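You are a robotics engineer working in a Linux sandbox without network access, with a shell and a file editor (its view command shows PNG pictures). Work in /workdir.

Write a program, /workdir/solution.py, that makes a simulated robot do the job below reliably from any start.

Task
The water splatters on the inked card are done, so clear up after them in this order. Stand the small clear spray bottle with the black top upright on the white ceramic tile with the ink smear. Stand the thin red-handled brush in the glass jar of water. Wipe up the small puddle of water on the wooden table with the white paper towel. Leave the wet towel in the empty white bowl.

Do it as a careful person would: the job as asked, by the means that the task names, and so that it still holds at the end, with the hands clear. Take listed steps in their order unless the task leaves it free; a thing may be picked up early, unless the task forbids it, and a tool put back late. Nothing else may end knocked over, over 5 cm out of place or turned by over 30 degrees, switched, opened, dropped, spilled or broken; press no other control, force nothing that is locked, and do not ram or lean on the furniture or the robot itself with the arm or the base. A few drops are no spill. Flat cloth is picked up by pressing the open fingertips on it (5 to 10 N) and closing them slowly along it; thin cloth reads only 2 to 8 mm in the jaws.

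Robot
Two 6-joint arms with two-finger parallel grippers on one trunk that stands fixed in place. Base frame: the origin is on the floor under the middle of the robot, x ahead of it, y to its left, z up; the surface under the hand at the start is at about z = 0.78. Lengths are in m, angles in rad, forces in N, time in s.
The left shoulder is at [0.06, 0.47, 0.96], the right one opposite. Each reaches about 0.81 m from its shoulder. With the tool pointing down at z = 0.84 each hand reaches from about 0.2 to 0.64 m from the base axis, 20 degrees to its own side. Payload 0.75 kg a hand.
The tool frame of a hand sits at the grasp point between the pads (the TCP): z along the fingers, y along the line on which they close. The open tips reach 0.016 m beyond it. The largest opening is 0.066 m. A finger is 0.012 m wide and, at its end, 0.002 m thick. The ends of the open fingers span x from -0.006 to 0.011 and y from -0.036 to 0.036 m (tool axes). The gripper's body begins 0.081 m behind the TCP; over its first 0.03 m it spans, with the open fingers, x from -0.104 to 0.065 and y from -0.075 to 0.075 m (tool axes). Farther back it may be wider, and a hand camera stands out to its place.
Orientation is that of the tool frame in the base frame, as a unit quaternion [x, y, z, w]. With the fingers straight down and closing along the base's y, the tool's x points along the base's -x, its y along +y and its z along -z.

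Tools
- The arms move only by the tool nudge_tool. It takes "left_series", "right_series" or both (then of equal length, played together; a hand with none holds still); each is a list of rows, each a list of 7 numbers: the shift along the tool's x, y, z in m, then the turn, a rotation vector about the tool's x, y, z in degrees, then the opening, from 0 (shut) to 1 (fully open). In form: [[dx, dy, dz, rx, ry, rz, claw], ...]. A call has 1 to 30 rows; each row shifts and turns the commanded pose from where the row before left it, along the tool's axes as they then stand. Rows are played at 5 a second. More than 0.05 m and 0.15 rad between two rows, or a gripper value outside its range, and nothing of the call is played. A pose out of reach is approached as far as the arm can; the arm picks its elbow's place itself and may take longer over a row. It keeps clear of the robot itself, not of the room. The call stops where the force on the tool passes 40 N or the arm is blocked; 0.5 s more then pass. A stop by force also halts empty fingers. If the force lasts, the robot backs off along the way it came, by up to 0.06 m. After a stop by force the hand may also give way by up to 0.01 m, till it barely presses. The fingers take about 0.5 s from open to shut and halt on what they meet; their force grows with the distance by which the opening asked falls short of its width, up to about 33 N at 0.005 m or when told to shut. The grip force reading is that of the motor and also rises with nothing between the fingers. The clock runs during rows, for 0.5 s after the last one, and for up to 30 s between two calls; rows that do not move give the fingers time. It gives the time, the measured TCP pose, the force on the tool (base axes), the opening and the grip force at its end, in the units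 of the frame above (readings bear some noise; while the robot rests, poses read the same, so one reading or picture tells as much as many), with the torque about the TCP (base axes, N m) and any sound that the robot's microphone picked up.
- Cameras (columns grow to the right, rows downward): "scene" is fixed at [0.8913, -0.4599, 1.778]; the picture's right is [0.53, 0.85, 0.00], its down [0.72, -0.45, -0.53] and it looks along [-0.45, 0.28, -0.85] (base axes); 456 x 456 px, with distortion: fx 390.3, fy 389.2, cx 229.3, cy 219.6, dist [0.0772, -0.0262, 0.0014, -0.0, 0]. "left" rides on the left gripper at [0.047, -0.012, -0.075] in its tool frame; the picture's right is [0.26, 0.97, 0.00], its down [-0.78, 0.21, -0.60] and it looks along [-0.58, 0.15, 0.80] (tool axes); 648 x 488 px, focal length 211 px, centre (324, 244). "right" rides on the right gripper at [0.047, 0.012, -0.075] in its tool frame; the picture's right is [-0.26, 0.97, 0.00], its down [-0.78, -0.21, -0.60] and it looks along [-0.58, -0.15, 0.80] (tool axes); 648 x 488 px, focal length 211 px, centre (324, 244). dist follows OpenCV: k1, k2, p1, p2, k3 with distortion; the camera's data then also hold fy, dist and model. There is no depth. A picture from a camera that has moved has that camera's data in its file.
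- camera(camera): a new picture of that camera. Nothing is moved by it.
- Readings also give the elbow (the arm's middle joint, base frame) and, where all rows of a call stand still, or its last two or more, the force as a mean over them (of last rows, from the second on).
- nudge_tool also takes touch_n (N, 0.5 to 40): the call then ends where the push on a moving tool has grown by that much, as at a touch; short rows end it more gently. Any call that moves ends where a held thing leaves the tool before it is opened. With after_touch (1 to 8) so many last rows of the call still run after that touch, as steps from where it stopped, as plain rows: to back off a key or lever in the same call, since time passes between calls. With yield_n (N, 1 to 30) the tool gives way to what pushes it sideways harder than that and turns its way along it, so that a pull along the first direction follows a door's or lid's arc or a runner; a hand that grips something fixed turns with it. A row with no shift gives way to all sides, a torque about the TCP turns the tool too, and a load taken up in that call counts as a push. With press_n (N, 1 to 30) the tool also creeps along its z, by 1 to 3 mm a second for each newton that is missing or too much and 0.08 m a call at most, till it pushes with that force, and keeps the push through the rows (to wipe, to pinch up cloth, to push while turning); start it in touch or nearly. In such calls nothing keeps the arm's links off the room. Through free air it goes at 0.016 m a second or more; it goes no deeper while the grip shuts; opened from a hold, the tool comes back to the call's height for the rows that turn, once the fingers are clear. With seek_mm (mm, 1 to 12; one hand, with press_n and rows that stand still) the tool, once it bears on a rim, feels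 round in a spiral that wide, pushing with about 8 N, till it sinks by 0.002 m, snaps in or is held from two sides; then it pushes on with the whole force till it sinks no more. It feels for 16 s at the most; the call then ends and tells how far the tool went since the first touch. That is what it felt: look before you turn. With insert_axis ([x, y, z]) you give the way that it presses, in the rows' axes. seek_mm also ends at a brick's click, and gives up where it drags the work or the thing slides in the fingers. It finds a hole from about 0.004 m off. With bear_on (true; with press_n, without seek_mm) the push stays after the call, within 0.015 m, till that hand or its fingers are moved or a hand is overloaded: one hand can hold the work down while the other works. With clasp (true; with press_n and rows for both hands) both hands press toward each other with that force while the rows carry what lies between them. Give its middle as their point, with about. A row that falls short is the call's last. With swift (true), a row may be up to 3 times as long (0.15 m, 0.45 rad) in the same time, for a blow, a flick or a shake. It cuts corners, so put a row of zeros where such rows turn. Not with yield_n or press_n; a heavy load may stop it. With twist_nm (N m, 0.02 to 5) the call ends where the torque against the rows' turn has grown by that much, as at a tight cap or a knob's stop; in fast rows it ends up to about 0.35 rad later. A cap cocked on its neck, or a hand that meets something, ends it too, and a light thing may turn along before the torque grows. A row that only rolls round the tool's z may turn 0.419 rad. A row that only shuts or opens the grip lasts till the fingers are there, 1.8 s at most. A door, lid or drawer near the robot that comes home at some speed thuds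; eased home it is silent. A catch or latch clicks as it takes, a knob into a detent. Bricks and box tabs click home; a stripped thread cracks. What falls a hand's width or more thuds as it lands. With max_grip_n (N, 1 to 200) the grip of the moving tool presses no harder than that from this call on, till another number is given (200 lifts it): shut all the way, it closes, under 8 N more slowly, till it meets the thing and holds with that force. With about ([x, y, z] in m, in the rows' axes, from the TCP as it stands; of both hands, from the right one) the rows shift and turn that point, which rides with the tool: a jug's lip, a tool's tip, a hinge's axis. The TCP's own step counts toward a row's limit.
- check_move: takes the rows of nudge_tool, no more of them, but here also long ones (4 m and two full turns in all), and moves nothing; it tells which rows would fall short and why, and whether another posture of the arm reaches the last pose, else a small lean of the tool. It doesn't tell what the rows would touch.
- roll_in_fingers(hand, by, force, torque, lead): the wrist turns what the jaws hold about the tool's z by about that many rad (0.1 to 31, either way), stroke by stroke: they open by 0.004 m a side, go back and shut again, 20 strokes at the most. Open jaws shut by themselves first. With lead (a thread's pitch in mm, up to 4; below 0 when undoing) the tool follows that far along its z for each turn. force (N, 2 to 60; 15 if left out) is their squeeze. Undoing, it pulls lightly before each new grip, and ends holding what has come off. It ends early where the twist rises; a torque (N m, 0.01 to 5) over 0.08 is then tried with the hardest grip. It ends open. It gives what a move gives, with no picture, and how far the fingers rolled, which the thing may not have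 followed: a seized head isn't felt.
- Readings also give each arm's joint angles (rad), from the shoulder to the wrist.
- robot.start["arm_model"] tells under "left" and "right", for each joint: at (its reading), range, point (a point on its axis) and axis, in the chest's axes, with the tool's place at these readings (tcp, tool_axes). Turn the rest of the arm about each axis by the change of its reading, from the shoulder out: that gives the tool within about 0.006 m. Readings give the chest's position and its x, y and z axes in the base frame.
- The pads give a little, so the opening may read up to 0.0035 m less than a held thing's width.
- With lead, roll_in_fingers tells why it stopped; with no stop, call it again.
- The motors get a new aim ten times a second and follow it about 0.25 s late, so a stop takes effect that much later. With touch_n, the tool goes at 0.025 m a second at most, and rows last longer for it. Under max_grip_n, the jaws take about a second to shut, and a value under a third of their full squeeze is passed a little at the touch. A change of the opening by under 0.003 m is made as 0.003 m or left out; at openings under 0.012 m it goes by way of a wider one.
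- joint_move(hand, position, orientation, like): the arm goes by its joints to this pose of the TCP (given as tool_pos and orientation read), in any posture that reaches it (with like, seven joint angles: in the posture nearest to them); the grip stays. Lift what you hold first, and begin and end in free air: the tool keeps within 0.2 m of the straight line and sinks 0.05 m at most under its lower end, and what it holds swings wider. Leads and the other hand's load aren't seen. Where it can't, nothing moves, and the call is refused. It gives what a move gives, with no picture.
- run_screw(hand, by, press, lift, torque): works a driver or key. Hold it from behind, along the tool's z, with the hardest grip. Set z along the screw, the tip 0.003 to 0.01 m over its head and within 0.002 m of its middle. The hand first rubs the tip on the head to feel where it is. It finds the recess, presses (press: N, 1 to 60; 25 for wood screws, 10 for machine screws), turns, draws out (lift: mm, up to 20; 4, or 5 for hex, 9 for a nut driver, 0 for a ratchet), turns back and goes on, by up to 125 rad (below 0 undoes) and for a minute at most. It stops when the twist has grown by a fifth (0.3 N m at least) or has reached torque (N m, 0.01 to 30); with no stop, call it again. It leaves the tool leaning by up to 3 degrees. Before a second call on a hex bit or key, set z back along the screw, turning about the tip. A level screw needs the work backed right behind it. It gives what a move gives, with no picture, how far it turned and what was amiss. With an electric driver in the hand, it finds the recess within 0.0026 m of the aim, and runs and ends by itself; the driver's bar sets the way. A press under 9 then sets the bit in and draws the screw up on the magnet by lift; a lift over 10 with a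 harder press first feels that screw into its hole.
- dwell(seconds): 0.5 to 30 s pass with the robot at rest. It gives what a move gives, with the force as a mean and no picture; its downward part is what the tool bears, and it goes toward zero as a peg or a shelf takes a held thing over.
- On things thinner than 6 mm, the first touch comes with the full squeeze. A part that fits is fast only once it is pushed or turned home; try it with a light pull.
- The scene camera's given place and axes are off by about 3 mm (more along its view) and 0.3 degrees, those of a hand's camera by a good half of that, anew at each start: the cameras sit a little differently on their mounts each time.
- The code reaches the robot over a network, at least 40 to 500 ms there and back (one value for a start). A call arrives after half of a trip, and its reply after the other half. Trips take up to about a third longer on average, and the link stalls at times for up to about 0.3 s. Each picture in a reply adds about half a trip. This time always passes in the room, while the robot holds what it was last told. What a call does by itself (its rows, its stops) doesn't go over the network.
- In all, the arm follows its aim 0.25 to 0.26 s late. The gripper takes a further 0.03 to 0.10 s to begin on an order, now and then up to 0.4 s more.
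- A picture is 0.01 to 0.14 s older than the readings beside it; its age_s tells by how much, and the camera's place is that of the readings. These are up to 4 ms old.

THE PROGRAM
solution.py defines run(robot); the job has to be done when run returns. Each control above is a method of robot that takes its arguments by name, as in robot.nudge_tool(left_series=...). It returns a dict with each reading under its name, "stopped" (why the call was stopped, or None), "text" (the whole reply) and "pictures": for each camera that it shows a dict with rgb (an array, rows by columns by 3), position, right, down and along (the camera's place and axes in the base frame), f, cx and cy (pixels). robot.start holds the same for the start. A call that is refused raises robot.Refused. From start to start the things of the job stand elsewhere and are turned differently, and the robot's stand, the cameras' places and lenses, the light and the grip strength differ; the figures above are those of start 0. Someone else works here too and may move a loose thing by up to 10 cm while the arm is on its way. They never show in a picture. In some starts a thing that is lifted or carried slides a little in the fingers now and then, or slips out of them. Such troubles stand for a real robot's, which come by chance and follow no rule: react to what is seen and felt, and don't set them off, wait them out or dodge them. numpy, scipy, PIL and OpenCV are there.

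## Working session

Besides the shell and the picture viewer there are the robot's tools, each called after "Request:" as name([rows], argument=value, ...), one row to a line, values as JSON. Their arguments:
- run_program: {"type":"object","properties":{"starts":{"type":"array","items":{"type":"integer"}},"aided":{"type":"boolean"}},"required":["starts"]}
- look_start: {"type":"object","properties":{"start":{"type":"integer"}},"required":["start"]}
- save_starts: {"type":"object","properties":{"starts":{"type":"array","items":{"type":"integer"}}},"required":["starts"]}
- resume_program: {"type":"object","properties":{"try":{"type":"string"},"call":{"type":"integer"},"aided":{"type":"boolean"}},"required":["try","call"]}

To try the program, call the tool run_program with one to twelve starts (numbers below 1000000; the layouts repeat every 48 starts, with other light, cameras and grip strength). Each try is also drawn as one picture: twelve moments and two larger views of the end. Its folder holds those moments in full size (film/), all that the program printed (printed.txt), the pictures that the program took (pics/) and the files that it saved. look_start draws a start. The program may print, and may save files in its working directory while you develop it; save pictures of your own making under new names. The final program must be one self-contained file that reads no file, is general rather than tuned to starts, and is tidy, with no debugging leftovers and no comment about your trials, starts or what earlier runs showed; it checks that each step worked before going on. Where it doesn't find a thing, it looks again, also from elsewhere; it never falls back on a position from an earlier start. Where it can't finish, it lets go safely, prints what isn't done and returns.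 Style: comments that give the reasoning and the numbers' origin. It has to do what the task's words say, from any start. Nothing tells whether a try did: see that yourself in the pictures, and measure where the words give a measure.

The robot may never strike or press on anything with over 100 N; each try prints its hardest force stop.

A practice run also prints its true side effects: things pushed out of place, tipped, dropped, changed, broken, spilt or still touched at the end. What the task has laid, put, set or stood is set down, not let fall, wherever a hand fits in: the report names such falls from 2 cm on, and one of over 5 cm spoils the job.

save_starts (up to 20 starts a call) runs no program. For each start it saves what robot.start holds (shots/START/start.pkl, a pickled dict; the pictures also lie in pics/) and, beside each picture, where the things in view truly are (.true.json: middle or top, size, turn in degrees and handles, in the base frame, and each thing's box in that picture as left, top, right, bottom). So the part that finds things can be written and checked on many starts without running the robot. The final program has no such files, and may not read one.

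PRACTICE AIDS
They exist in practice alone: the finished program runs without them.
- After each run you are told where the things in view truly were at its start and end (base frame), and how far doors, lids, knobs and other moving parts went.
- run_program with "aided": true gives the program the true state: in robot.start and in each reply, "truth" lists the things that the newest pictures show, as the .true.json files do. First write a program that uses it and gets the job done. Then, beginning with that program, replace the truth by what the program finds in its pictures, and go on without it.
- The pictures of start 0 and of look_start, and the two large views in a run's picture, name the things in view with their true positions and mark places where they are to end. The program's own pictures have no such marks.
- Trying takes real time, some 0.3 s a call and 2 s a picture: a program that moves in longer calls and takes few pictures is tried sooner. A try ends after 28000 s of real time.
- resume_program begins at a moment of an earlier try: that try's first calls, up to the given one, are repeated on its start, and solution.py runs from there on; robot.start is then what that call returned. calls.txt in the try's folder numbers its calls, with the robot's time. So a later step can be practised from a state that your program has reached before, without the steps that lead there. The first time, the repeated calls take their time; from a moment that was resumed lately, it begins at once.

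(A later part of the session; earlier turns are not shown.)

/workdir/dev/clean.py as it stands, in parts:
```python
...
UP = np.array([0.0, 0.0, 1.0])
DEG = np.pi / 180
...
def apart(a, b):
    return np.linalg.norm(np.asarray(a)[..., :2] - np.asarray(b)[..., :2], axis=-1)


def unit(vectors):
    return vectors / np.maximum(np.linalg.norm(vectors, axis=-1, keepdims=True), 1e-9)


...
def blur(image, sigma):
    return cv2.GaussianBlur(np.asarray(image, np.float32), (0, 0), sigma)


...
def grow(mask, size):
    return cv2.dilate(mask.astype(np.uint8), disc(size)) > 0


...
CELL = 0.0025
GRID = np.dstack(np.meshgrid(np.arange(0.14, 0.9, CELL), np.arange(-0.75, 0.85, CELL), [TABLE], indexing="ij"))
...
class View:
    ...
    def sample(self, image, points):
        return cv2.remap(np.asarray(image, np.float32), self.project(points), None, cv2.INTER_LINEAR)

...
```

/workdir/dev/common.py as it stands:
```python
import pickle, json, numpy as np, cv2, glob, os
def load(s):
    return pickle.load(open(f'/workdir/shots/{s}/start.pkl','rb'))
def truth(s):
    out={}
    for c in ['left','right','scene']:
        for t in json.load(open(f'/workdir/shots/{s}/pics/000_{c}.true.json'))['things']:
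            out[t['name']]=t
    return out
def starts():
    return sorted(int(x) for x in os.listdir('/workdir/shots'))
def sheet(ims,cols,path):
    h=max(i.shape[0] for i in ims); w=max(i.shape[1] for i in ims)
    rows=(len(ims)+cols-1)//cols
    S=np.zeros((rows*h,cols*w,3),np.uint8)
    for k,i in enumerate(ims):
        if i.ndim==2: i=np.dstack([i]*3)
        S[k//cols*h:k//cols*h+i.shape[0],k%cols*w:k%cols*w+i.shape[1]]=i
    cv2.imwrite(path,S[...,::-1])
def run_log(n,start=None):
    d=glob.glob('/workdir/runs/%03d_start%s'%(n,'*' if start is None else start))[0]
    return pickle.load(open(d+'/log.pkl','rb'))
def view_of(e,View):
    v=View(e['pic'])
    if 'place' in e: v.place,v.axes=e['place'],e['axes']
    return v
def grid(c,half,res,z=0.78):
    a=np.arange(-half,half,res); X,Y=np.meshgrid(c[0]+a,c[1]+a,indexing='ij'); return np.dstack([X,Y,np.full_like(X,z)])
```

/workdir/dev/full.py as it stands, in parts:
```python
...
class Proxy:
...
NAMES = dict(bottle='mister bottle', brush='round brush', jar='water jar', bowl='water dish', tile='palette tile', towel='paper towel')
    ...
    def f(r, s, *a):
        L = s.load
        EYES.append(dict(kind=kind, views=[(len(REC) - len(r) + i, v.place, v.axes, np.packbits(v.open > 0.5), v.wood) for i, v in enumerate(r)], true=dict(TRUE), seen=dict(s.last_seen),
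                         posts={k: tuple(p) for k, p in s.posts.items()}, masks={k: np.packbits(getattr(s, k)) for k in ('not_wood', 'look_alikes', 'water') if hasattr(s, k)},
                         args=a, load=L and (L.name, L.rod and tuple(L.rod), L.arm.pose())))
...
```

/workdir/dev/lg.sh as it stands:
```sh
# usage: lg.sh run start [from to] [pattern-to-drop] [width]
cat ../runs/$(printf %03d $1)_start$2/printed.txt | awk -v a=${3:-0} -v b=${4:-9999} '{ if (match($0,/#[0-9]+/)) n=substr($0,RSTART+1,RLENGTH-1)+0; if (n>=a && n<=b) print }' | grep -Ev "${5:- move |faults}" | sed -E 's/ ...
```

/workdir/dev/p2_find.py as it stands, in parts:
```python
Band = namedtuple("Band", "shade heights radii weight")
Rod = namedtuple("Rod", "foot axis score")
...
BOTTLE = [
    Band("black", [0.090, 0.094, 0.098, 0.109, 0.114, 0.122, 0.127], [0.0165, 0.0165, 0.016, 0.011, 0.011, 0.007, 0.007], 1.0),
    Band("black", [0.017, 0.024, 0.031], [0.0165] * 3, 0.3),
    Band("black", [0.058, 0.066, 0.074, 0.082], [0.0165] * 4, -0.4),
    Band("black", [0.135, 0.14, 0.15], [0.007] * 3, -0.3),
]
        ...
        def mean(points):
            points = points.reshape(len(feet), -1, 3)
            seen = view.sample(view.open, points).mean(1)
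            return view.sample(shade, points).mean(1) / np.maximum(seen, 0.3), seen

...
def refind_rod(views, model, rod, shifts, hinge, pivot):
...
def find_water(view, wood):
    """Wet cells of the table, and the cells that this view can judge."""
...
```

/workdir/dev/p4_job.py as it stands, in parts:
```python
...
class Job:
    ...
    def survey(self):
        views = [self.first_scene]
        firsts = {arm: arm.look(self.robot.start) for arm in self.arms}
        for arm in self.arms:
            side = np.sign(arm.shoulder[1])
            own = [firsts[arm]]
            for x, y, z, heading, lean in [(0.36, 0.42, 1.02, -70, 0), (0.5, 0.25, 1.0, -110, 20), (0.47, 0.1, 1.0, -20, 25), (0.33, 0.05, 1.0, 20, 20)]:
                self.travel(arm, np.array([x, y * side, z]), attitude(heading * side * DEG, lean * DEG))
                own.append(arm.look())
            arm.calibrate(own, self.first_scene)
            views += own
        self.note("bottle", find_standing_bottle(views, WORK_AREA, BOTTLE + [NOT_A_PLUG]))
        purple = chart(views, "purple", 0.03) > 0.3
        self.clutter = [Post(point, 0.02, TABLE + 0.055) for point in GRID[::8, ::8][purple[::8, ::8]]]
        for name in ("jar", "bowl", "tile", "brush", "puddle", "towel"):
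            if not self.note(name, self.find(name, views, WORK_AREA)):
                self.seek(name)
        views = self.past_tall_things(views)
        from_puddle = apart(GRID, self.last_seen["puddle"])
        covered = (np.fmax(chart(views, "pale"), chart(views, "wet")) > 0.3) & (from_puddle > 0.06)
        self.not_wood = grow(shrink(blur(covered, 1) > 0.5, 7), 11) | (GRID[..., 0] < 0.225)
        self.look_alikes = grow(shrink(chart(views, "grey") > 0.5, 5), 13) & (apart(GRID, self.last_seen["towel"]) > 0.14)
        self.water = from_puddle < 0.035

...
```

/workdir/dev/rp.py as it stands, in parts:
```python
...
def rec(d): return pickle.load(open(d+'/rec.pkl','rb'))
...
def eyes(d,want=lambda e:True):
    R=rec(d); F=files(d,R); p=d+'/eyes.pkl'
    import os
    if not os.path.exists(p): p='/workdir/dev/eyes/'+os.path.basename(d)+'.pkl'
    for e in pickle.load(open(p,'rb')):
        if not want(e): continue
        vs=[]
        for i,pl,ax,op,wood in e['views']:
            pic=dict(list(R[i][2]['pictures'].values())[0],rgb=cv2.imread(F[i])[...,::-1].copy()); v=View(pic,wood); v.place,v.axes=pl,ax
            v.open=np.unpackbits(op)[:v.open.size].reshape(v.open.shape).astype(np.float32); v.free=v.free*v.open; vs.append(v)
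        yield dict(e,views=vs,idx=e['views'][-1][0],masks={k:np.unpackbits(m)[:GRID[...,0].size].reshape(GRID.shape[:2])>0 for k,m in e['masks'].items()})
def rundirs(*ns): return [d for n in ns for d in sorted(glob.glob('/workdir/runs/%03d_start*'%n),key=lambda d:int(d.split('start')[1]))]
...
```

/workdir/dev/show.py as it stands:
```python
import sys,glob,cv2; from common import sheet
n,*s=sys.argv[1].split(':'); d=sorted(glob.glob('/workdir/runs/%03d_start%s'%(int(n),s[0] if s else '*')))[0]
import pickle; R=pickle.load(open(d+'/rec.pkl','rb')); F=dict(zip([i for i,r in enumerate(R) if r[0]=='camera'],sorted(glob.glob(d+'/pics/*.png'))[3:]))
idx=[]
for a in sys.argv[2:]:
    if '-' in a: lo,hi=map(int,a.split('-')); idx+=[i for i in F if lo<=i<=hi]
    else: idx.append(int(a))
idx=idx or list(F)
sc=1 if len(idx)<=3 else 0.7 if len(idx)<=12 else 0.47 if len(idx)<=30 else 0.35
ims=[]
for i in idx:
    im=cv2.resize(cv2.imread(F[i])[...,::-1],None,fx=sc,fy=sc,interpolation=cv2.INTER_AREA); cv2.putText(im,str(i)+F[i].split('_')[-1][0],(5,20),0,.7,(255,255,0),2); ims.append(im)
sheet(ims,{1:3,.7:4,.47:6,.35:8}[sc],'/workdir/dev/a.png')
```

```bash
cd /workdir/dev; python show.py 14:11 142 145 149; python - <<'E'
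import pickle
R=pickle.load(open('/workdir/runs/014_start11/rec.pkl','rb'))
for i in (134,150): print(R[i][1], R[i][2]['text'][:330])
E
sh lg.sh 14 21 52 66 "faults|INHAND| l jaws"
```

```text
{'right_series': [[0.0001421474929780539, -0.0009023087634261244, 0.0038617439703565013, 0.050805045981078475, -0.08444500251506172, 0.024288055194907683, 0.3787878787878788], [5.347212380091239e-05, -0.0009269735531431999, 0.0038727552963990788, 0.06458071428151776, -0.09202136229831559, 0.022052017975868733, 0.3787878787878788], [-3.56974744920349e-05, -0.0009503307150621353, 0.0038827514287624993, 0.0783137801821336, -0.09986075629664298, 0.020195035542945116, 0.3787878787878788]]} clock: 237.1
left_tool_pos: [0.1594, 0.2838, 1.0395]
left_orientation: [0.328, 0.945, -0.006, -0.014]
left_force: [0.0, 0.1, -0.7]
left_torque: [-0.02, -0.02, 0.0]
left_opening: 0.066
left_gripper_force: 0.1
left_joint angles: [1.054, -0.48, 0.0, 2.1, 0.028, 1.536, 0.384]
left_elbow: [0.0168, 0.545, 1.254]
right_tool_pos: [0.264
{'right_series': [[3.59684331650148e-05, -0.0006403028217308584, 0.004088704108063722, -0.04148070208131095, -0.0376173500821493, -0.09383569495585016, 0.3787878787878788], [-7.038579758924214e-05, -0.0006944392499871341, 0.004089900617802586, -0.019878001499885858, -0.047580163136389436, -0.10003307256382074, 0.3787878787878788], [-0.00017759734375156515, -0.0007469866842656724, 0.004089979035264918, 0.0017002669615272669, -0.05803034777481727, -0.10560549426729127, 0.3787878787878788]]} clock: 265.8
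left_tool_pos: [0.1594, 0.2838, 1.0395]
left_orientation: [0.328, 0.945, -0.006, -0.014]
left_force: [-0.6, 1.1, 1.2]
left_torque: [-0.02, 0.01, 0.01]
left_opening: 0.066
left_gripper_force: 0.0
left_joint angles: [1.052, -0.48, 0.0, 2.1, 0.028, 1.536, 0.382]
left_elbow: [0.0169, 0.5451, 1.2541]
right_tool_pos: [0.2
#52 139s r move [.261 -.201 1.02] err [2 0 -1] .5 lean 24 q[.7 -0 1.8 .5 1.5 2.8] F[-12 -7 -6] o.0248
#53 141s r move [.261 -.201 .868] err [-1 2 2] .2 lean 24 q[.7 .2 2.1 .6 1 2.6] F[3 1 6] o.0248
 #54 refind brush 1.19 c [.25 -.152 .784] d [3 1 0] ang .3 tilt 90 TRUE [.247 -.15 .784] tilt 0
#55 144s r move [.24 -.177 .825] err [-1 -2 0] .2 lean 24 q[.7 .3 2.1 .6 .9 2.5] F[4 2 6] o.0248
 #56 refind brush .92 c [.25 -.152 .784] d [-1 0 0] ang .2 tilt 90 TRUE [.247 -.15 .784] tilt 0
#57 145s r move [.24 -.178 .805] err [0 -1 -2] .3 lean 24 q[.7 .3 2.1 .7 .8 2.5] F[0 -2 8] o.0248
 #58 refind brush .94 c [.251 -.151 .784] d [1 1 0] ang .0 tilt 90 TRUE [.247 -.15 .784] tilt 0
#59 147s r move [.241 -.177 .793] err [-1 -2 9] .3 lean 24 q[.7 .4 2.1 .7 .8 2.5] F[-10 -19 32] o.0236
#60 148s r jaws (.3787878787878788 5)  [.239 -.179 .802] q[.7 .4 2.1 .7 .8 2.5] F[-1 -2 5] o.0241
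TROUBLE stopped in row 2 (right hand): the force on the tool passed its limit at 40 N (the readings are from after the stop); the commanded pose is no
#62 151s r jaws (.3787878787878788 2)  [.239 -.179 .802] q[.7 .4 2.1 .7 .8 2.5] F[0 -1 2] o.0244
#63 152s r jaws (.6696969696969697 2)  [.233 -.174 .806] q[.8 .3 2.1 .7 .8 2.5] F[-11 2 7] o.0421
#64 154s r move [.255 -.192 .848] err [8 -7 0] 1.0 lean 24 q[.7 .2 2.1 .6 1 2.5] F[-3 -1 -11] o.0441
#65 156s r move [.263 -.2 1.02] err [-1 0 2] lean 23 q[.7 -0 1.8 .5 1.5 2.8] F[-1 -1 -8] o.0441
#66 163s r move [.216 -.204 1.02] err [0 2 0] .5 lean 18 q[1 -.3 2.1 .1 1.1 -0] F[8 10 5] o.0660
```

View /workdir/dev/a.png

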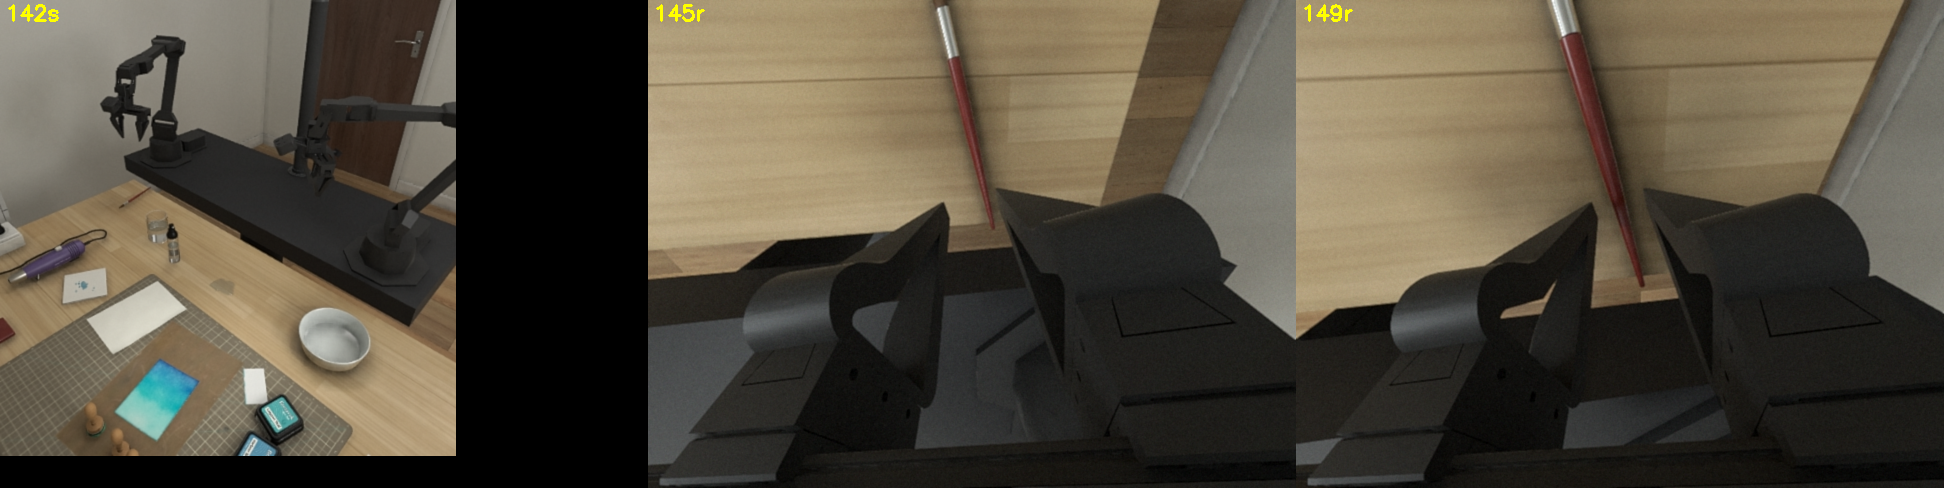

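```bash
cd /workdir/dev; sh lg.sh 14 8 57 74 "faults|INHAND| l jaws"; echo; sh lg.sh 14 21 76 109 "faults|INHAND| l jaws| 1.02\] err|note jar"; python - <<'E'
import pickle
for s,i in ((8,65),(21,82)):
  R=pickle.load(open('/workdir/runs/014_start%d/rec.pkl'%s,'rb'))
  for k in range(i-3,i+2):
    r=R[k][2]; print(k,r.get('right_opening'),r.get('right_gripper_force'),r.get('stopped'),[ (a,r[a]) for a in r if 'sound' in a or 'heard' in a])
E
```

```text
 #57 refind brush 1.08 c [.334 -.291 .784] d [0 1 0] ang .1 tilt 90 TRUE [.336 -.284 .784] tilt 0
#58 132s r move [.303 -.293 .807] err [-1 1 0] .4 lean 18 q[.7 .1 2.5 -.5 .4 -1.9] F[3 3 7] o.0246
 #59 refind brush .92 c [.332 -.291 .784] d [-2 1 0] ang .1 tilt 90 TRUE [.336 -.284 .784] tilt 0
#60 134s r move [.301 -.293 .795] err [0 1 1] .4 lean 18 q[.7 .2 2.5 -.6 .4 -1.8] F[1 1 12] o.0243
#61 136s r jaws (.3787878787878788 5)  [.301 -.292 .796] q[.7 .2 2.5 -.6 .4 -1.8] F[-3 0 18] o.0243
#62 144s r jaws (.0 4)  [.301 -.291 .796] q[.7 .2 2.5 -.6 .3 -1.8] F[-1 1 13] o.0073
#63 146s r move [.301 -.291 .856] err [0 -2 -2] .9 lean 18 q[.7 -0 2.4 -.3 .6 -2.1] F[-2 0 -12] o.0073
#64 148s r move [.301 -.293 1.02] err [0 1 -78] lean 19 q[.8 -.2 2.3 -.2 .9 -2.2] F[2 2 2] o.0000
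TROUBLE stopped in row 4 (right hand): the held thing left the tool; the commanded pose is now the measured one
#66 150s r jaws (.0 2)  [.301 -.292 .942] q[.8 -.2 2.3 -.2 .9 -2.2] F[0 3 2] o.0000
#67 152s r jaws (.3 2)  [.301 -.292 .942] q[.8 -.2 2.3 -.2 .9 -2.2] F[-3 -4 -3] o.0200
#68 154s r move [.285 -.292 .99] err [-3 1 -8] 1.4 lean 18 q[.8 -.3 2.2 -.2 1.1 -2.2] F[2 0 -11] o.0200
#69 155s r move [.281 -.291 1.02] err [-1 1 -1] lean 18 q[.8 -.3 2.1 -.2 1.2 -2.3] F[1 0 -10] o.0200
#70 161s r move [.242 -.304 1.02] err [1 0 2] .6 lean 18 q[.8 -.5 2.2 -.1 1.2 .8] F[7 10 6] o.0659
 #72 note jar True .628 [.37 -.223 .78] TRUE [.377 -.218 .823] tilt 0
 #72 note brush True .756 [.31 -.292 .78] [-.999 -.048 0] TRUE [.316 -.288 .784] tilt 22
#73 170s r move [.254 -.295 1.02] err [1 -2 -1] 1.0 lean 18 q[.9 -.4 2.2 -.2 1.2 -2.2] F[-6 -8 -5] o.0254
#74 172s r move [.254 -.295 .873] err [1 2 2] .5 lean 18 q[.9 -.2 2.5 -.3 .7 -2] F[1 3 8] o.0254

#76 180s r move [.24 -.179 .793] err [2 0 10] .8 lean 25 q[.7 .3 2.1 .7 .8 2.5] F[0 -5 27] o.0234
#77 182s r jaws (.3787878787878788 5)  [.242 -.178 .803] q[.7 .3 2.1 .7 .8 2.5] F[0 3 5] o.0240
#78 184s r jaws (.3787878787878788 5)  [.241 -.178 .803] q[.7 .3 2.1 .7 .8 2.5] F[0 3 7] o.0238
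#79 186s r jaws (.3787878787878788 5)  [.241 -.178 .803] q[.7 .3 2.1 .7 .8 2.5] F[-1 2 5] o.0238
#80 188s r jaws (.3787878787878788 5)  [.241 -.178 .803] q[.7 .3 2.1 .7 .8 2.5] F[1 2 6] o.0238
#81 190s r jaws (.0 4)  [.242 -.179 .803] q[.7 .3 2.1 .7 .8 2.5] F[-1 0 1] o.0000
TROUBLE stopped in row 4 (right hand): the held thing left the tool; the commanded pose is now the measured one
#83 192s r jaws (.0 2)  [.242 -.178 .803] q[.7 .3 2.1 .7 .8 2.5] F[0 1 -1] o.0000
#84 194s r jaws (.3 2)  [.242 -.179 .803] q[.7 .3 2.1 .7 .8 2.5] F[0 -1 -1] o.0199
#85 196s r move [.257 -.193 .849] err [3 0 8] .7 lean 25 q[.7 .2 2.1 .6 1 2.5] F[-3 -1 -10] o.0199
#86 198s r move [.26 -.193 1.02] err [-3 1 -3] lean 25 q[.7 -0 1.8 .5 1.4 2.8] F[-2 -1 -9] o.0199
#87 204s r move [.215 -.205 1.02] err [1 -1 2] .7 lean 18 q[1 -.3 2.1 .1 1.1 -0] F[8 10 5] o.0658
 #89 note brush True .931 [.24 -.152 .78] [-.592 -.806 0] TRUE [.243 -.146 .784] tilt 68
#90 213s r move [.253 -.2 1.02] err [1 0 -1] .7 lean 25 q[.7 -0 1.8 .5 1.5 2.8] F[-11 -7 -6] o.0249
#91 215s r move [.253 -.2 .868] err [0 2 -1] .4 lean 24 q[.7 .2 2.1 .6 1 2.6] F[4 2 7] o.0249
 #92 refind brush .95 c [.246 -.15 .784] d [6 2 0] ang .3 tilt 90 TRUE [.243 -.146 .784] tilt 68
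#93 218s r move [.235 -.176 .825] err [-1 -1 1] .2 lean 24 q[.8 .3 2.1 .7 .9 2.6] F[2 1 6] o.0249
 #94 refind brush .93 c [.246 -.15 .784] d [-1 -0 0] ang .3 tilt 90 TRUE [.243 -.146 .784] tilt 68
#95 220s r move [.235 -.176 .805] err [-1 0 0] .2 lean 24 q[.8 .3 2.1 .7 .8 2.5] F[4 3 6] o.0249
 #96 refind brush .93 c [.246 -.151 .784] d [1 -1 0] ang .5 tilt 90 TRUE [.243 -.146 .784] tilt 68
#97 221s r move [.235 -.177 .793] err [0 0 10] .4 lean 25 q[.8 .3 2.2 .7 .8 2.5] F[-2 -10 33] o.0236
#98 223s r jaws (.3787878787878788 5)  [.235 -.176 .803] q[.8 .3 2.2 .7 .8 2.5] F[-3 -1 5] o.0244
#99 225s r jaws (.3787878787878788 5)  [.235 -.176 .803] q[.8 .3 2.2 .7 .8 2.5] F[-4 -2 7] o.0243
#100 227s r jaws (.3787878787878788 5)  [.235 -.176 .803] q[.8 .3 2.2 .7 .8 2.5] F[-3 -2 8] o.0243
#101 229s r jaws (.3787878787878788 5)  [.235 -.176 .803] q[.8 .3 2.2 .7 .8 2.5] F[-3 -2 9] o.0243
#102 231s r jaws (.0 4)  [.237 -.176 .805] q[.8 .3 2.2 .7 .8 2.5] F[0 -2 8] o.0000
TROUBLE the brush is not in the jaws
#104 234s r jaws (.0 2)  [.237 -.177 .804] q[.8 .3 2.2 .7 .8 2.5] F[0 -1 9] o.0000
#105 235s r jaws (.3 2)  [.236 -.177 .802] q[.8 .3 2.2 .7 .8 2.5] F[0 -1 5] o.0199
#106 237s r move [.252 -.191 .849] err [0 -1 2] .3 lean 24 q[.7 .2 2.1 .6 .9 2.6] F[-4 -2 -10] o.0199
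#107 240s r move [.253 -.192 1.02] err [-1 -1 0] lean 24 q[.7 -.1 1.8 .5 1.4 2.8] F[-1 -2 -9] o.0199
#108 246s r move [.206 -.228 1.02] err [0 1 1] .3 lean 17 q[1 -.4 2.2 .1 1.1 -0] F[7 10 6] o.0660
62 0.0073 5.6 None []
63 0.0073 5.5 None []
64 0.0 25.4 stopped in row 4 (right hand): the held thing left the tool; the commanded pose is now the measured one []
65 0.0 25.9 None []
66 0.0 25.9 None []
79 0.0238 0.0 None []
80 0.0238 0.1 None []
81 0.0 14.2 stopped in row 4 (right hand): the held thing left the tool; the commanded pose is now the measured one []
82 0.0 14.3 None []
83 0.0 14.4 None []
```

```bash
cd /workdir/dev; python - <<'E'
import pickle,glob
from rp import rundirs
for d in rundirs(13,14):
  R=pickle.load(open(d+'/rec.pkl','rb')); out=[]; t=0
  for k,(n,kw,r) in enumerate(R):
    if 'max_grip_n' in kw:
        s='left' if 'left_series' in kw else 'right'; out.append('%s%d %.4f %.0f>%.0fN %.0fs'%(s[0],k,r[s+'_opening'],r[s+'_gripper_force'],R[k+1][2].get(s+'_gripper_force',0),r['clock']-t))
    t=r.get('clock',t)
  print(d[-7:],' | '.join(out))
print([k for k in R[5][2]]); 
import collections
c=collections.Counter(l[:90] for d in rundirs(13,14) for n,kw,r in pickle.load(open(d+'/rec.pkl','rb')) for l in r['text'].split('\n') if 'sound' in l or 'heard' in l or 'thud' in l); print(c)
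E
```

```text
_start0 r30 0.0301 22>23N 2s | r61 0.0074 6>6N 7s | r98 0.0018 33>33N 8s | l116 0.0021 33>34N 4s
_start3 r30 0.0288 20>21N 3s | r61 0.0070 15>15N 3s | r97 0.0024 20>20N 5s | l115 0.0060 2>20N 9s
_start4 r29 0.0281 23>22N 3s | r75 0.0073 6>5N 8s | l112 0.0019 33>33N 4s
_start6 l32 0.0288 22>23N 4s | r64 0.0076 4>4N 7s | l102 0.0018 32>33N 5s
_start7 r47 0.0293 23>23N 3s | r92 0.0074 4>4N 7s | l131 0.0019 33>33N 5s
_start8 r31 0.0289 23>23N 3s | r62 0.0073 6>6N 8s | r82 0.0065 33>33N 2s | l121 0.0016 33>33N 4s
_start9 l30 0.0283 23>23N 3s | r59 0.0293 23>23N 3s | r90 0.0069 33>33N 2s | l127 0.0017 33>34N 5s
start10 r30 0.0289 23>22N 3s | r62 0.0072 4>4N 7s | l100 0.0015 33>32N 4s
start11 r200 0.0074 5>4N 6s | l233 0.0018 24>22N 10s
start12 r32 0.0298 22>22N 3s | r64 0.0067 24>24N 3s | l101 0.0018 26>27N 3s
start13 r30 0.0302 24>23N 2s | r75 0.0067 22>22N 2s | l112 0.0019 29>29N 4s
start14 r31 0.0295 23>22N 3s | r76 0.0076 6>6N 7s | l113 0.0018 33>33N 5s
start15 r30 0.0294 22>22N 2s | r61 0.0076 4>4N 8s | r97 0.0022 21>21N 5s | l115 0.0028 22>22N 5s
start16 r29 0.0290 27>27N 2s | r60 0.0073 5>6N 7s | l97 0.0018 27>27N 5s
start21 l30 0.0271 23>22N 3s | r81 0.0000 14>14N 2s | r102 0.0000 12>12N 2s | r121 0.0073 4>5N 7s | l159 0.0016 33>33N 4s
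start23 r29 0.0286 23>22N 3s | r60 0.0073 6>6N 7s | r96 0.0019 33>33N 4s | l115 0.0022 33>33N 4s
['stopped', 'text', 'taken', 'truth', 'pictures']
Counter()
```

```bash
cd /workdir/dev; cat > h2.py <<'E'
# true in-hand change: truth centre & tilt at each all_eyes vs. belief
from rp import *
import re
for d in rundirs(*map(int,sys.argv[1:])):
    E=pickle.load(open(d+'/eyes.pkl','rb')); out=[]
    off=np.mean([E[0]['seen'][n][:2]-E[0]['true'][full.NAMES[n]]['centre'][:2] for n in('jar','tile','bottle')],0); off=np.r_[off,0]
    for e in E:
        if e['kind']!='eyes' or e['load'][0]=='towel': continue
        n,held,(tcp,axes)=e['load']; held=Rod(*held); t=e['true'][full.NAMES[n]]; c=tcp+axes@(held.foot+held.axis*(0.0515 if n=='bottle' else 0.086))
        dd=t['centre']+off-c; ax=axes@held.axis; 
        out.append('%s%d %s %d/%d'%(n[:2],e['views'][-1][0],(np.array([dd@ax,dd@axes[:,1],dd@np.cross(axes[:,1],ax)])*1e3).round().astype(int).tolist(),t['tilt'] if n=='bottle' else 90-t['tilt'],np.arccos(ax[2])/DEG))
    print(d.split('start')[1],' '.join(out).replace(', ',','))
E
python h2.py 14; sh lg.sh 14 16 19 48 "faults|INHAND| 1.0[24]\] err"
```

```text
7 bo53 [2,3,-7] 1/0 bo57 [-1,4,-9] 2/0 br100 [2,6,2] 15/15 br104 [0,7,1] 14/14 br108 [-1,7,0] 14/14
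8 bo37 [1,2,-6] 1/0 bo41 [-1,1,-7] 2/0 br90 [-3,0,-3] 14/15 br94 [-3,1,-4] 14/14 br98 [-3,0,-4] 14/14
9 bo36 [1,-4,-8] 2/0 bo40 [0,-4,-9] 2/0 bo65 [-3,1,-7] 2/0 bo69 [-5,2,-8] 1/0 br97 [2,5,-7] 14/15 br101 [3,4,-7] 14/14 br105 [0,4,-8] 14/14
10 bo36 [0,2,-6] 0/0 bo40 [-1,2,-8] 1/0 br69 [1,-1,-3] 14/15 br73 [0,-1,-3] 13/14 br77 [-1,-1,-4] 14/14
11 br207 [-3,3,6] 14/15 br211 [-3,5,4] 14/15 br215 [-4,6,6] 14/14
12 bo38 [1,4,0] 0/0 bo42 [-2,4,-4] 1/0 br71 [1,4,-6] 13/14 br75 [2,4,-6] 13/14 br79 [0,3,-6] 14/15
13 bo36 [-1,2,-3] 2/0 bo40 [-3,2,-4] 1/0 br82 [-3,2,-5] -14/15 br86 [-3,3,-4] -13/14 br90 [-5,3,-5] -15/15
14 bo37 [-1,2,0] 1/0 bo41 [-3,2,-1] 1/0 br83 [4,5,1] 6/15 br87 [3,2,0] 6/14 br91 [2,3,-1] 5/14
15 bo36 [2,5,-4] 1/0 bo40 [0,5,-5] 1/0 br68 [-4,3,-2] 14/15 br72 [-2,4,-2] 13/15 br76 [-2,3,-3] 13/14
16 bo35 [2,2,-5] 0/0 bo39 [2,2,-6] 0/0 br67 [-1,-1,-3] 14/15 br71 [-1,0,-4] 14/15 br75 [-1,0,-5] 14/14
21 bo36 [-2,-4,-7] 1/0 bo40 [-2,-5,-8] 1/0 br129 [-6,0,-4] -14/15 br133 [-6,1,-6] -14/15 br137 [-6,0,-6] -14/14
23 bo35 [2,0,-6] 1/0 bo39 [-2,1,-9] 1/0 br67 [-3,4,-3] 14/14 br71 [-4,4,-3] 14/15 br75 [-3,4,-2] 14/15
#19 70s r move [.376 -.101 1.02] err [0 -1 0] .5 lean 17 q[.9 .2 1.4 0 1.2 .1] F[13 16 5] o.0661
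 #21 note tile True .532 [.598 -.138 .78] TRUE [.631 -.147 .783] tilt 0
 #21 note bottle True .883 [.414 -.055 .78] [0 0 1] TRUE [.42 -.05 .831] tilt 0
#22 74s r move [.351 -.085 1.02] err [0 0 1] .5 lean 45 q[1.1 .1 1.8 -.7 .7 1.1] F[8 17 1] o.0661
#23 75s r move [.351 -.085 .929] err [-1 -1 1] .3 lean 45 q[1.1 .2 2 -1 .5 1.5] F[0 4 7] o.0661
 #24 refind bottle 1.05 c [.416 -.058 .829] d [2 -4 -5] ang .0 tilt 0 TRUE [.42 -.05 .831] tilt 0
#25 78s r move [.391 -.07 .881] err [1 -1 0] .5 lean 45 q[1 .4 1.9 -1.2 .4 1.6] F[-8 -13 4] o.0661
 #26 refind bottle .96 c [.419 -.057 .831] d [3 1 2] ang .0 tilt 0 TRUE [.42 -.05 .831] tilt 0
#27 80s r move [.419 -.057 .854] err [0 0 -2] .4 lean 45 q[1 .5 1.8 -1.2 .4 1.6] F[-10 -12 5] o.0661
 #28 refind bottle .92 c [.418 -.057 .831] d [-1 0 0] ang .0 tilt 0 TRUE [.42 -.05 .831] tilt 0
#29 81s r jaws (.0 4)  [.419 -.056 .853] q[1 .5 1.8 -1.2 .4 1.6] F[-9 -14 4] o.0290
#30 83s r move [.419 -.056 .893] err [1 -2 -2] .7 lean 45 q[1 .4 1.7 -1 .4 1.4] F[0 -1 -10] o.0290
#31 86s r move [.598 -.138 .892] err [-3 1 0] .5 lean 45 q[.7 .7 1.3 -.7 .6 1.1] F[-18 -14 0] o.0290
#32 89s l move [.526 .102 1.02] err [-2 1 -3] .7 lean 50 q[.5 .4 1.3 .8 .9 -1.3] F[-16 8 -2] o.0661
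 still tile .52 .64 [18 -10 0]
 #35 refind bottle .85 c [.586 -.137 .871] d [-11 -1 3] ang 3.5 tilt 4 TRUE [.597 -.13 .87] tilt 0
#36 92s r move [.598 -.138 .874] err [2 3 1] .5 lean 45 q[.7 .7 1.3 -.8 .5 1.1] F[4 4 4] o.0290
 still tile .58 .73 [20 -10 0]
 #39 refind bottle .82 c [.594 -.135 .851] d [-5 0 -1] ang 1.1 tilt 1 TRUE [.601 -.129 .854] tilt 0
#40 94s r move [.598 -.138 .86] err [0 -1 0] .3 lean 45 q[.7 .7 1.3 -.8 .5 1.2] F[5 5 6] o.0290
#41 96s r jaws (.9393939393939394 5)  [.597 -.138 .858] q[.7 .7 1.3 -.8 .5 1.2] F[-2 -2 3] o.0619
#42 98s r move [.542 -.146 .916] err [-1 1 2] .5 lean 46 q[.7 .5 1.5 -.9 .6 1.3] F[16 13 -6] o.0619
#44 103s r move [.54 -.144 1.02] err [-1 1 -1] lean 45 q[.7 .4 1.4 -.6 .8 .9] F[0 -1 -9] o.0619
#45 106s r move [.504 -.196 1.02] err [2 -1 0] .4 lean 28 q[.6 .3 1.4 -0 .9 .1] F[19 12 2] o.0658
 #47 note tile True .830 [.623 -.15 .78] TRUE [.631 -.147 .783] tilt 0
 #47 note bottle True .640 [.594 -.137 .78] [0 0 1] TRUE [.6 -.132 .838] tilt 0
DONE bottle_step
#48 109s r move [.207 -.293 1.02] err [1 -1 -2] 1.1 lean 18 q[1.1 -.6 2.3 -.2 1.2 .8] F[8 10 4] o.0658
```

```bash
cd /workdir/dev; cat > w6.py <<'E'
from rp import *
ims=[]
for d in rundirs(*map(int,sys.argv[1:])):
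    for e in eyes(d,lambda e:e['kind']=='over' and e['masks'] and apart(e['args'][0],e['seen']['puddle'])<1e-6 and e['load']):
        view=e['views'][0]; c=e['seen']['puddle']; i,k=np.unravel_index(np.argmin(apart(GRID,c)),GRID.shape[:2]); sl=np.s_[i-55:i+45,k-60:k+60]
        w,bare=find_water(view,~e['masks']['not_wood']); w&=apart(GRID,c)<0.13
        im=view.sample(view.rgb,GRID)[sl]; m=np.median(im[bare[sl]],0); im=np.clip((im-m)*2+m,0,255).astype(np.uint8); im=cv2.resize(im,None,fx=1.8,fy=1.8)
        cs,_=cv2.findContours(cv2.resize(grow(w,7)[sl].astype(np.uint8),None,fx=1.8,fy=1.8),0,1); cv2.drawContours(im,cs,-1,(255,0,0),1); cv2.circle(im,(108,99),2,(0,0,255),-1)
        cv2.putText(im,'%s #%d %.1f'%(d.split('start')[1],e['idx'],w.sum()*CELL**2*1e4),(3,15),0,.5,(255,255,0),1); ims.append(im)
sheet(ims,min(len(ims),8),'a.png')
E
python w6.py 14
```

```text
(no output)
```

View /workdir/dev/a.png

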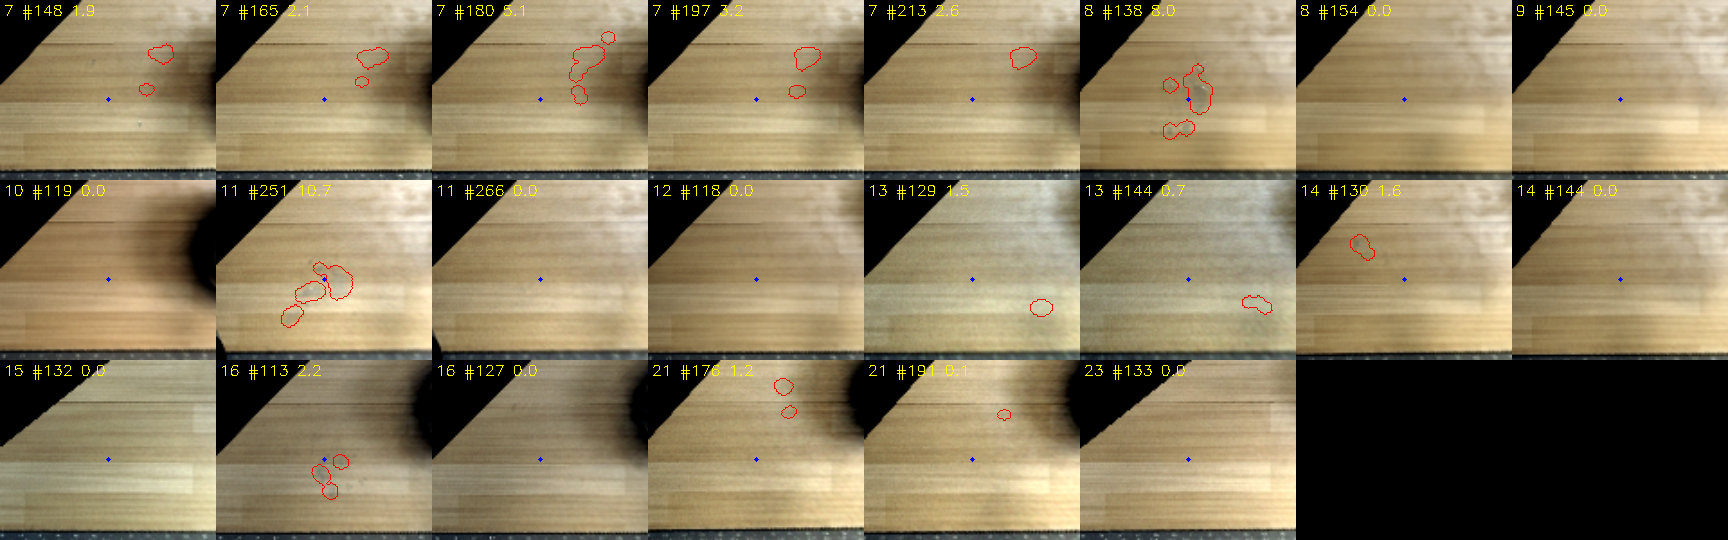

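```bash
cd /workdir/dev; cat > w7.py <<'E'
from rp import *
def ex(view,bare,n):
    pale, light = (view.sample(view.shades[shade], GRID) for shade in ("pale", "light"))
    for image in (pale, light):
        for row, cells in zip(image, bare):
            row[cells] -= ndimage.median_filter(row[cells], n, mode="nearest")
    return bare*blur(bare * (pale - 2 * np.maximum(blur(bare * light, 1), 0)), 1)
for d in rundirs(*map(int,sys.argv[1:])):
    for e in eyes(d,lambda e:e['kind']=='over' and e['masks'] and apart(e['args'][0],e['seen']['puddle'])<1e-6):
        view=e['views'][0]; c=e['seen']['puddle']; w,bare=find_water(view,~e['masks']['not_wood']); m=apart(GRID,c)<0.13
        a,b=ex(view,bare,71)[m],ex(view,bare,25)[m]
        print(d.split('start')[1],e['idx'],*['%.1f'%((x>t).sum()*.0625) for x,t in((a,.075),(a,.12),(b,.05),(b,.06),(b,.075))],end=' | ')
    print()
E
python w7.py 13 14 > w7.out &
cat > h1.py <<'E'
from rp import *
f0=full.rod_score
def rs(view,model,feet,axes):
    score,sight=f0(view,[b for b in model if b.shade!='edge'],feet,axes)
    if 'edge' not in view.shades:
        g=sum(np.hypot(*np.gradient(view.shades[s]))**2*k for s,k in(('light',1),('pale',.15)))**.5; view.shades['edge']=blur(g/(blur(g,3)+.015),0.8)/2
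    for band in model:
        if band.shade!='edge': continue
        centres = feet[:, None] + axes[:, None] * np.asarray(band.heights)[:, None]; rays = centres - view.place
        side = unit(np.cross(axes[:, None], rays)); front = np.cross(axes[:, None], side); radius=np.asarray(band.radii)[:, None]
        slant = np.clip(radius / np.maximum(-(rays * front).sum(-1, keepdims=True), 1e-6), 0, 0.9)
        pts=np.concatenate([centres+radius*(slant * front + sign * np.sqrt(1 - slant ** 2) * side) for sign in (1, -1)],1)
        score=score+band.weight*view.sample(view.shades['edge']*view.open+0.3*(1-view.open),pts).mean(1)
    return score,sight*0+1
full.rod_score=rs
M=[BOTTLE[0]._replace(weight=0.4),Band('edge',np.linspace(0.005,0.06,14),[0.016]*14,1.0)]
ims=[]
for d in rundirs(13,14):
    for e in eyes(d,lambda e:e['kind']=='eyes' and e['load'][0]=='bottle'):
        _,held,(tcp,axes)=e['load']; held=Rod(*held); rod=Rod(tcp+axes@held.foot,axes@held.axis,1); t=e['true']['mister bottle']; out=[]
        for vs in (e['views'],e['views'][:2],e['views'][1:2],e['views'][:1]):
            with contextlib.redirect_stdout(io.StringIO()): f=refind_rod(vs,M,rod,np.array([held.axis*0.02,[0,0.004,0],np.cross(held.axis,[0,0.005,0])])@axes.T,axes[:,1]*22*DEG,tcp)
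            out.append(f)
        print(d.split('start')[1],'T',t['tilt'],*[('%.2f/%.0f/%.0f'%(f.score,np.arcsin(np.cross(UP,f.axis)@axes[:,1])/DEG,(f.foot[2]+.0515-t['centre'][2])*1e3)) for f in out],end=' | ')
    print()
E
python h1.py; wait; cat w7.out
```

```text
0 T 1 0.78/-2/-5 0.80/-2/-5 0.79/-2/-2 0.91/-1/-5 | 0 T 1 0.82/-2/-6 0.87/-1/-6 0.83/-2/-5 0.92/-3/-8 | 
3 T 0 0.79/-2/-6 0.83/-1/-7 0.91/1/-10 0.96/4/-1 | 3 T 0 0.73/-5/-6 0.73/-7/0 0.81/-6/-14 0.96/2/-1 | 
4 T 0 0.57/-5/0 0.71/-5/0 0.82/-4/-17 0.96/5/4 | 4 T 1 0.58/-15/-7 0.72/-15/-7 0.75/-17/-5 0.96/4/3 | 
6 T 6 0.78/0/-9 0.83/-0/-9 0.90/0/-5 0.86/-3/-5 | 6 T 6 0.68/-9/-2 0.77/-4/-5 0.84/0/-7 0.85/-3/-4 | 
7 T 1 0.84/-1/-3 0.87/-1/-1 0.83/-0/-15 0.98/3/-2 | 7 T 2 0.77/-1/-3 0.84/-1/-3 0.83/1/-20 0.96/3/1 | 
8 T 1 0.68/1/-9 0.77/-10/1 0.76/-5/-20 0.86/5/-0 | 8 T 2 0.67/-3/-8 0.76/-11/1 0.76/-11/3 0.88/5/2 | 
9 T 2 0.70/1/-1 0.78/2/-1 0.78/4/-0 0.95/1/-1 | 9 T 2 0.67/1/-0 0.71/1/-0 0.54/-12/6 0.95/1/-0 | 9 T 2 0.83/-1/-7 0.82/-0/-7 0.91/-1/-8 0.91/7/6 | 9 T 1 0.73/-5/1 0.80/1/-7 0.87/2/-8 0.92/6/2 | 
10 T 0 0.68/1/-2 0.85/1/-6 0.86/1/-9 0.92/3/-2 | 10 T 1 0.62/-29/12 0.79/0/-5 0.87/3/-20 0.90/3/-1 | 

12 T 0 0.77/2/-0 0.82/1/-5 0.83/-0/-8 0.90/5/1 | 12 T 1 0.64/-2/-19 0.81/2/2 0.80/-0/-7 0.95/5/3 | 
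13 T 2 0.84/-1/-1 0.81/-2/-1 0.88/-1/-7 0.80/-8/3 | 13 T 1 0.81/-1/-0 0.77/-1/-0 0.83/-1/-7 0.84/-3/4 | 
14 T 1 0.64/-3/0 0.76/-2/2 0.83/1/-12 0.86/7/4 | 14 T 1 0.62/-5/6 0.75/-3/4 0.76/-3/7 0.86/6/6 | 
15 T 1 0.65/6/3 0.73/-1/2 0.85/6/-14 0.88/1/-1 | 15 T 1 0.65/-1/1 0.71/6/2 0.82/9/-25 0.91/1/1 | 
16 T 0 0.67/1/-2 0.85/1/-2 0.81/1/-7 0.95/2/1 | 16 T 0 0.69/-0/-3 0.89/-0/-3 0.90/0/-13 0.94/-6/-2 | 
21 T 1 0.75/-2/1 0.78/-1/-3 0.73/-3/3 0.93/2/2 | 21 T 1 0.73/-1/-2 0.72/-9/-1 0.79/-3/-24 0.91/1/-0 | 
23 T 1 0.78/-2/-9 0.78/-2/-2 0.87/1/-22 0.86/-2/-2 | 23 T 1 0.68/-0/-3 0.66/1/-2 0.65/3/-23 0.85/-2/1 | 
0 87 30.5 27.5 4.9 3.9 3.1 | 0 133 0.0 0.0 0.0 0.0 0.0 | 
3 87 28.9 26.1 5.6 4.1 2.8 | 3 132 3.6 2.1 4.4 3.9 3.2 | 3 148 0.0 0.0 0.0 0.0 0.0 | 
4 102 30.4 27.3 4.2 3.2 2.4 | 4 129 2.1 0.7 3.5 2.9 2.6 | 4 143 0.0 0.0 0.0 0.0 0.0 | 
6 91 29.1 26.4 4.9 4.3 3.8 | 6 120 0.8 0.0 0.2 0.0 0.0 | 6 140 2.3 0.0 0.0 0.0 0.0 | 6 159 0.3 0.0 0.0 0.0 0.0 | 
7 120 29.4 26.4 4.6 3.9 2.9 | 7 148 1.9 0.0 0.8 0.4 0.1 | 7 165 2.1 0.0 0.0 0.0 0.0 | 7 180 5.1 0.0 0.1 0.0 0.0 | 7 197 3.2 0.0 0.0 0.0 0.0 | 7 213 2.6 0.0 0.0 0.0 0.0 | 
8 110 30.3 27.3 4.6 3.7 2.8 | 8 138 8.0 3.7 10.7 10.0 7.6 | 8 154 0.0 0.0 0.0 0.0 0.0 | 
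9 117 30.4 27.2 4.7 3.8 2.8 | 9 145 0.0 0.0 0.0 0.0 0.0 | 
10 89 26.8 24.8 5.6 4.9 4.1 | 10 119 0.0 0.0 0.0 0.0 0.0 | 
11 223 30.0 26.9 4.6 3.8 2.7 | 11 251 10.7 5.2 12.6 11.5 9.2 | 11 266 0.0 0.0 0.0 0.0 0.0 | 
12 91 29.9 27.1 4.3 3.8 2.8 | 12 118 0.0 0.0 0.2 0.2 0.0 | 
13 102 30.6 27.2 4.8 3.6 3.0 | 13 129 1.5 0.0 0.2 0.0 0.0 | 13 144 0.7 0.0 0.0 0.0 0.0 | 
14 103 31.0 28.3 4.7 3.9 2.9 | 14 130 1.6 0.6 2.6 2.0 1.6 | 14 144 0.0 0.0 0.0 0.0 0.0 | 
15 87 29.5 26.8 4.6 3.6 2.9 | 15 132 0.0 0.0 0.0 0.0 0.0 | 
16 87 29.3 27.1 4.4 3.5 3.0 | 16 113 2.2 0.4 3.5 3.1 2.1 | 16 127 0.0 0.0 0.0 0.0 0.0 | 
21 149 30.4 27.1 4.8 4.1 2.8 | 21 176 1.2 0.0 0.0 0.0 0.0 | 21 191 0.1 0.0 0.2 0.0 0.0 | 
23 86 29.3 26.9 5.2 4.1 2.6 | 23 133 0.0 0.0 0.0 0.0 0.0 | 
```

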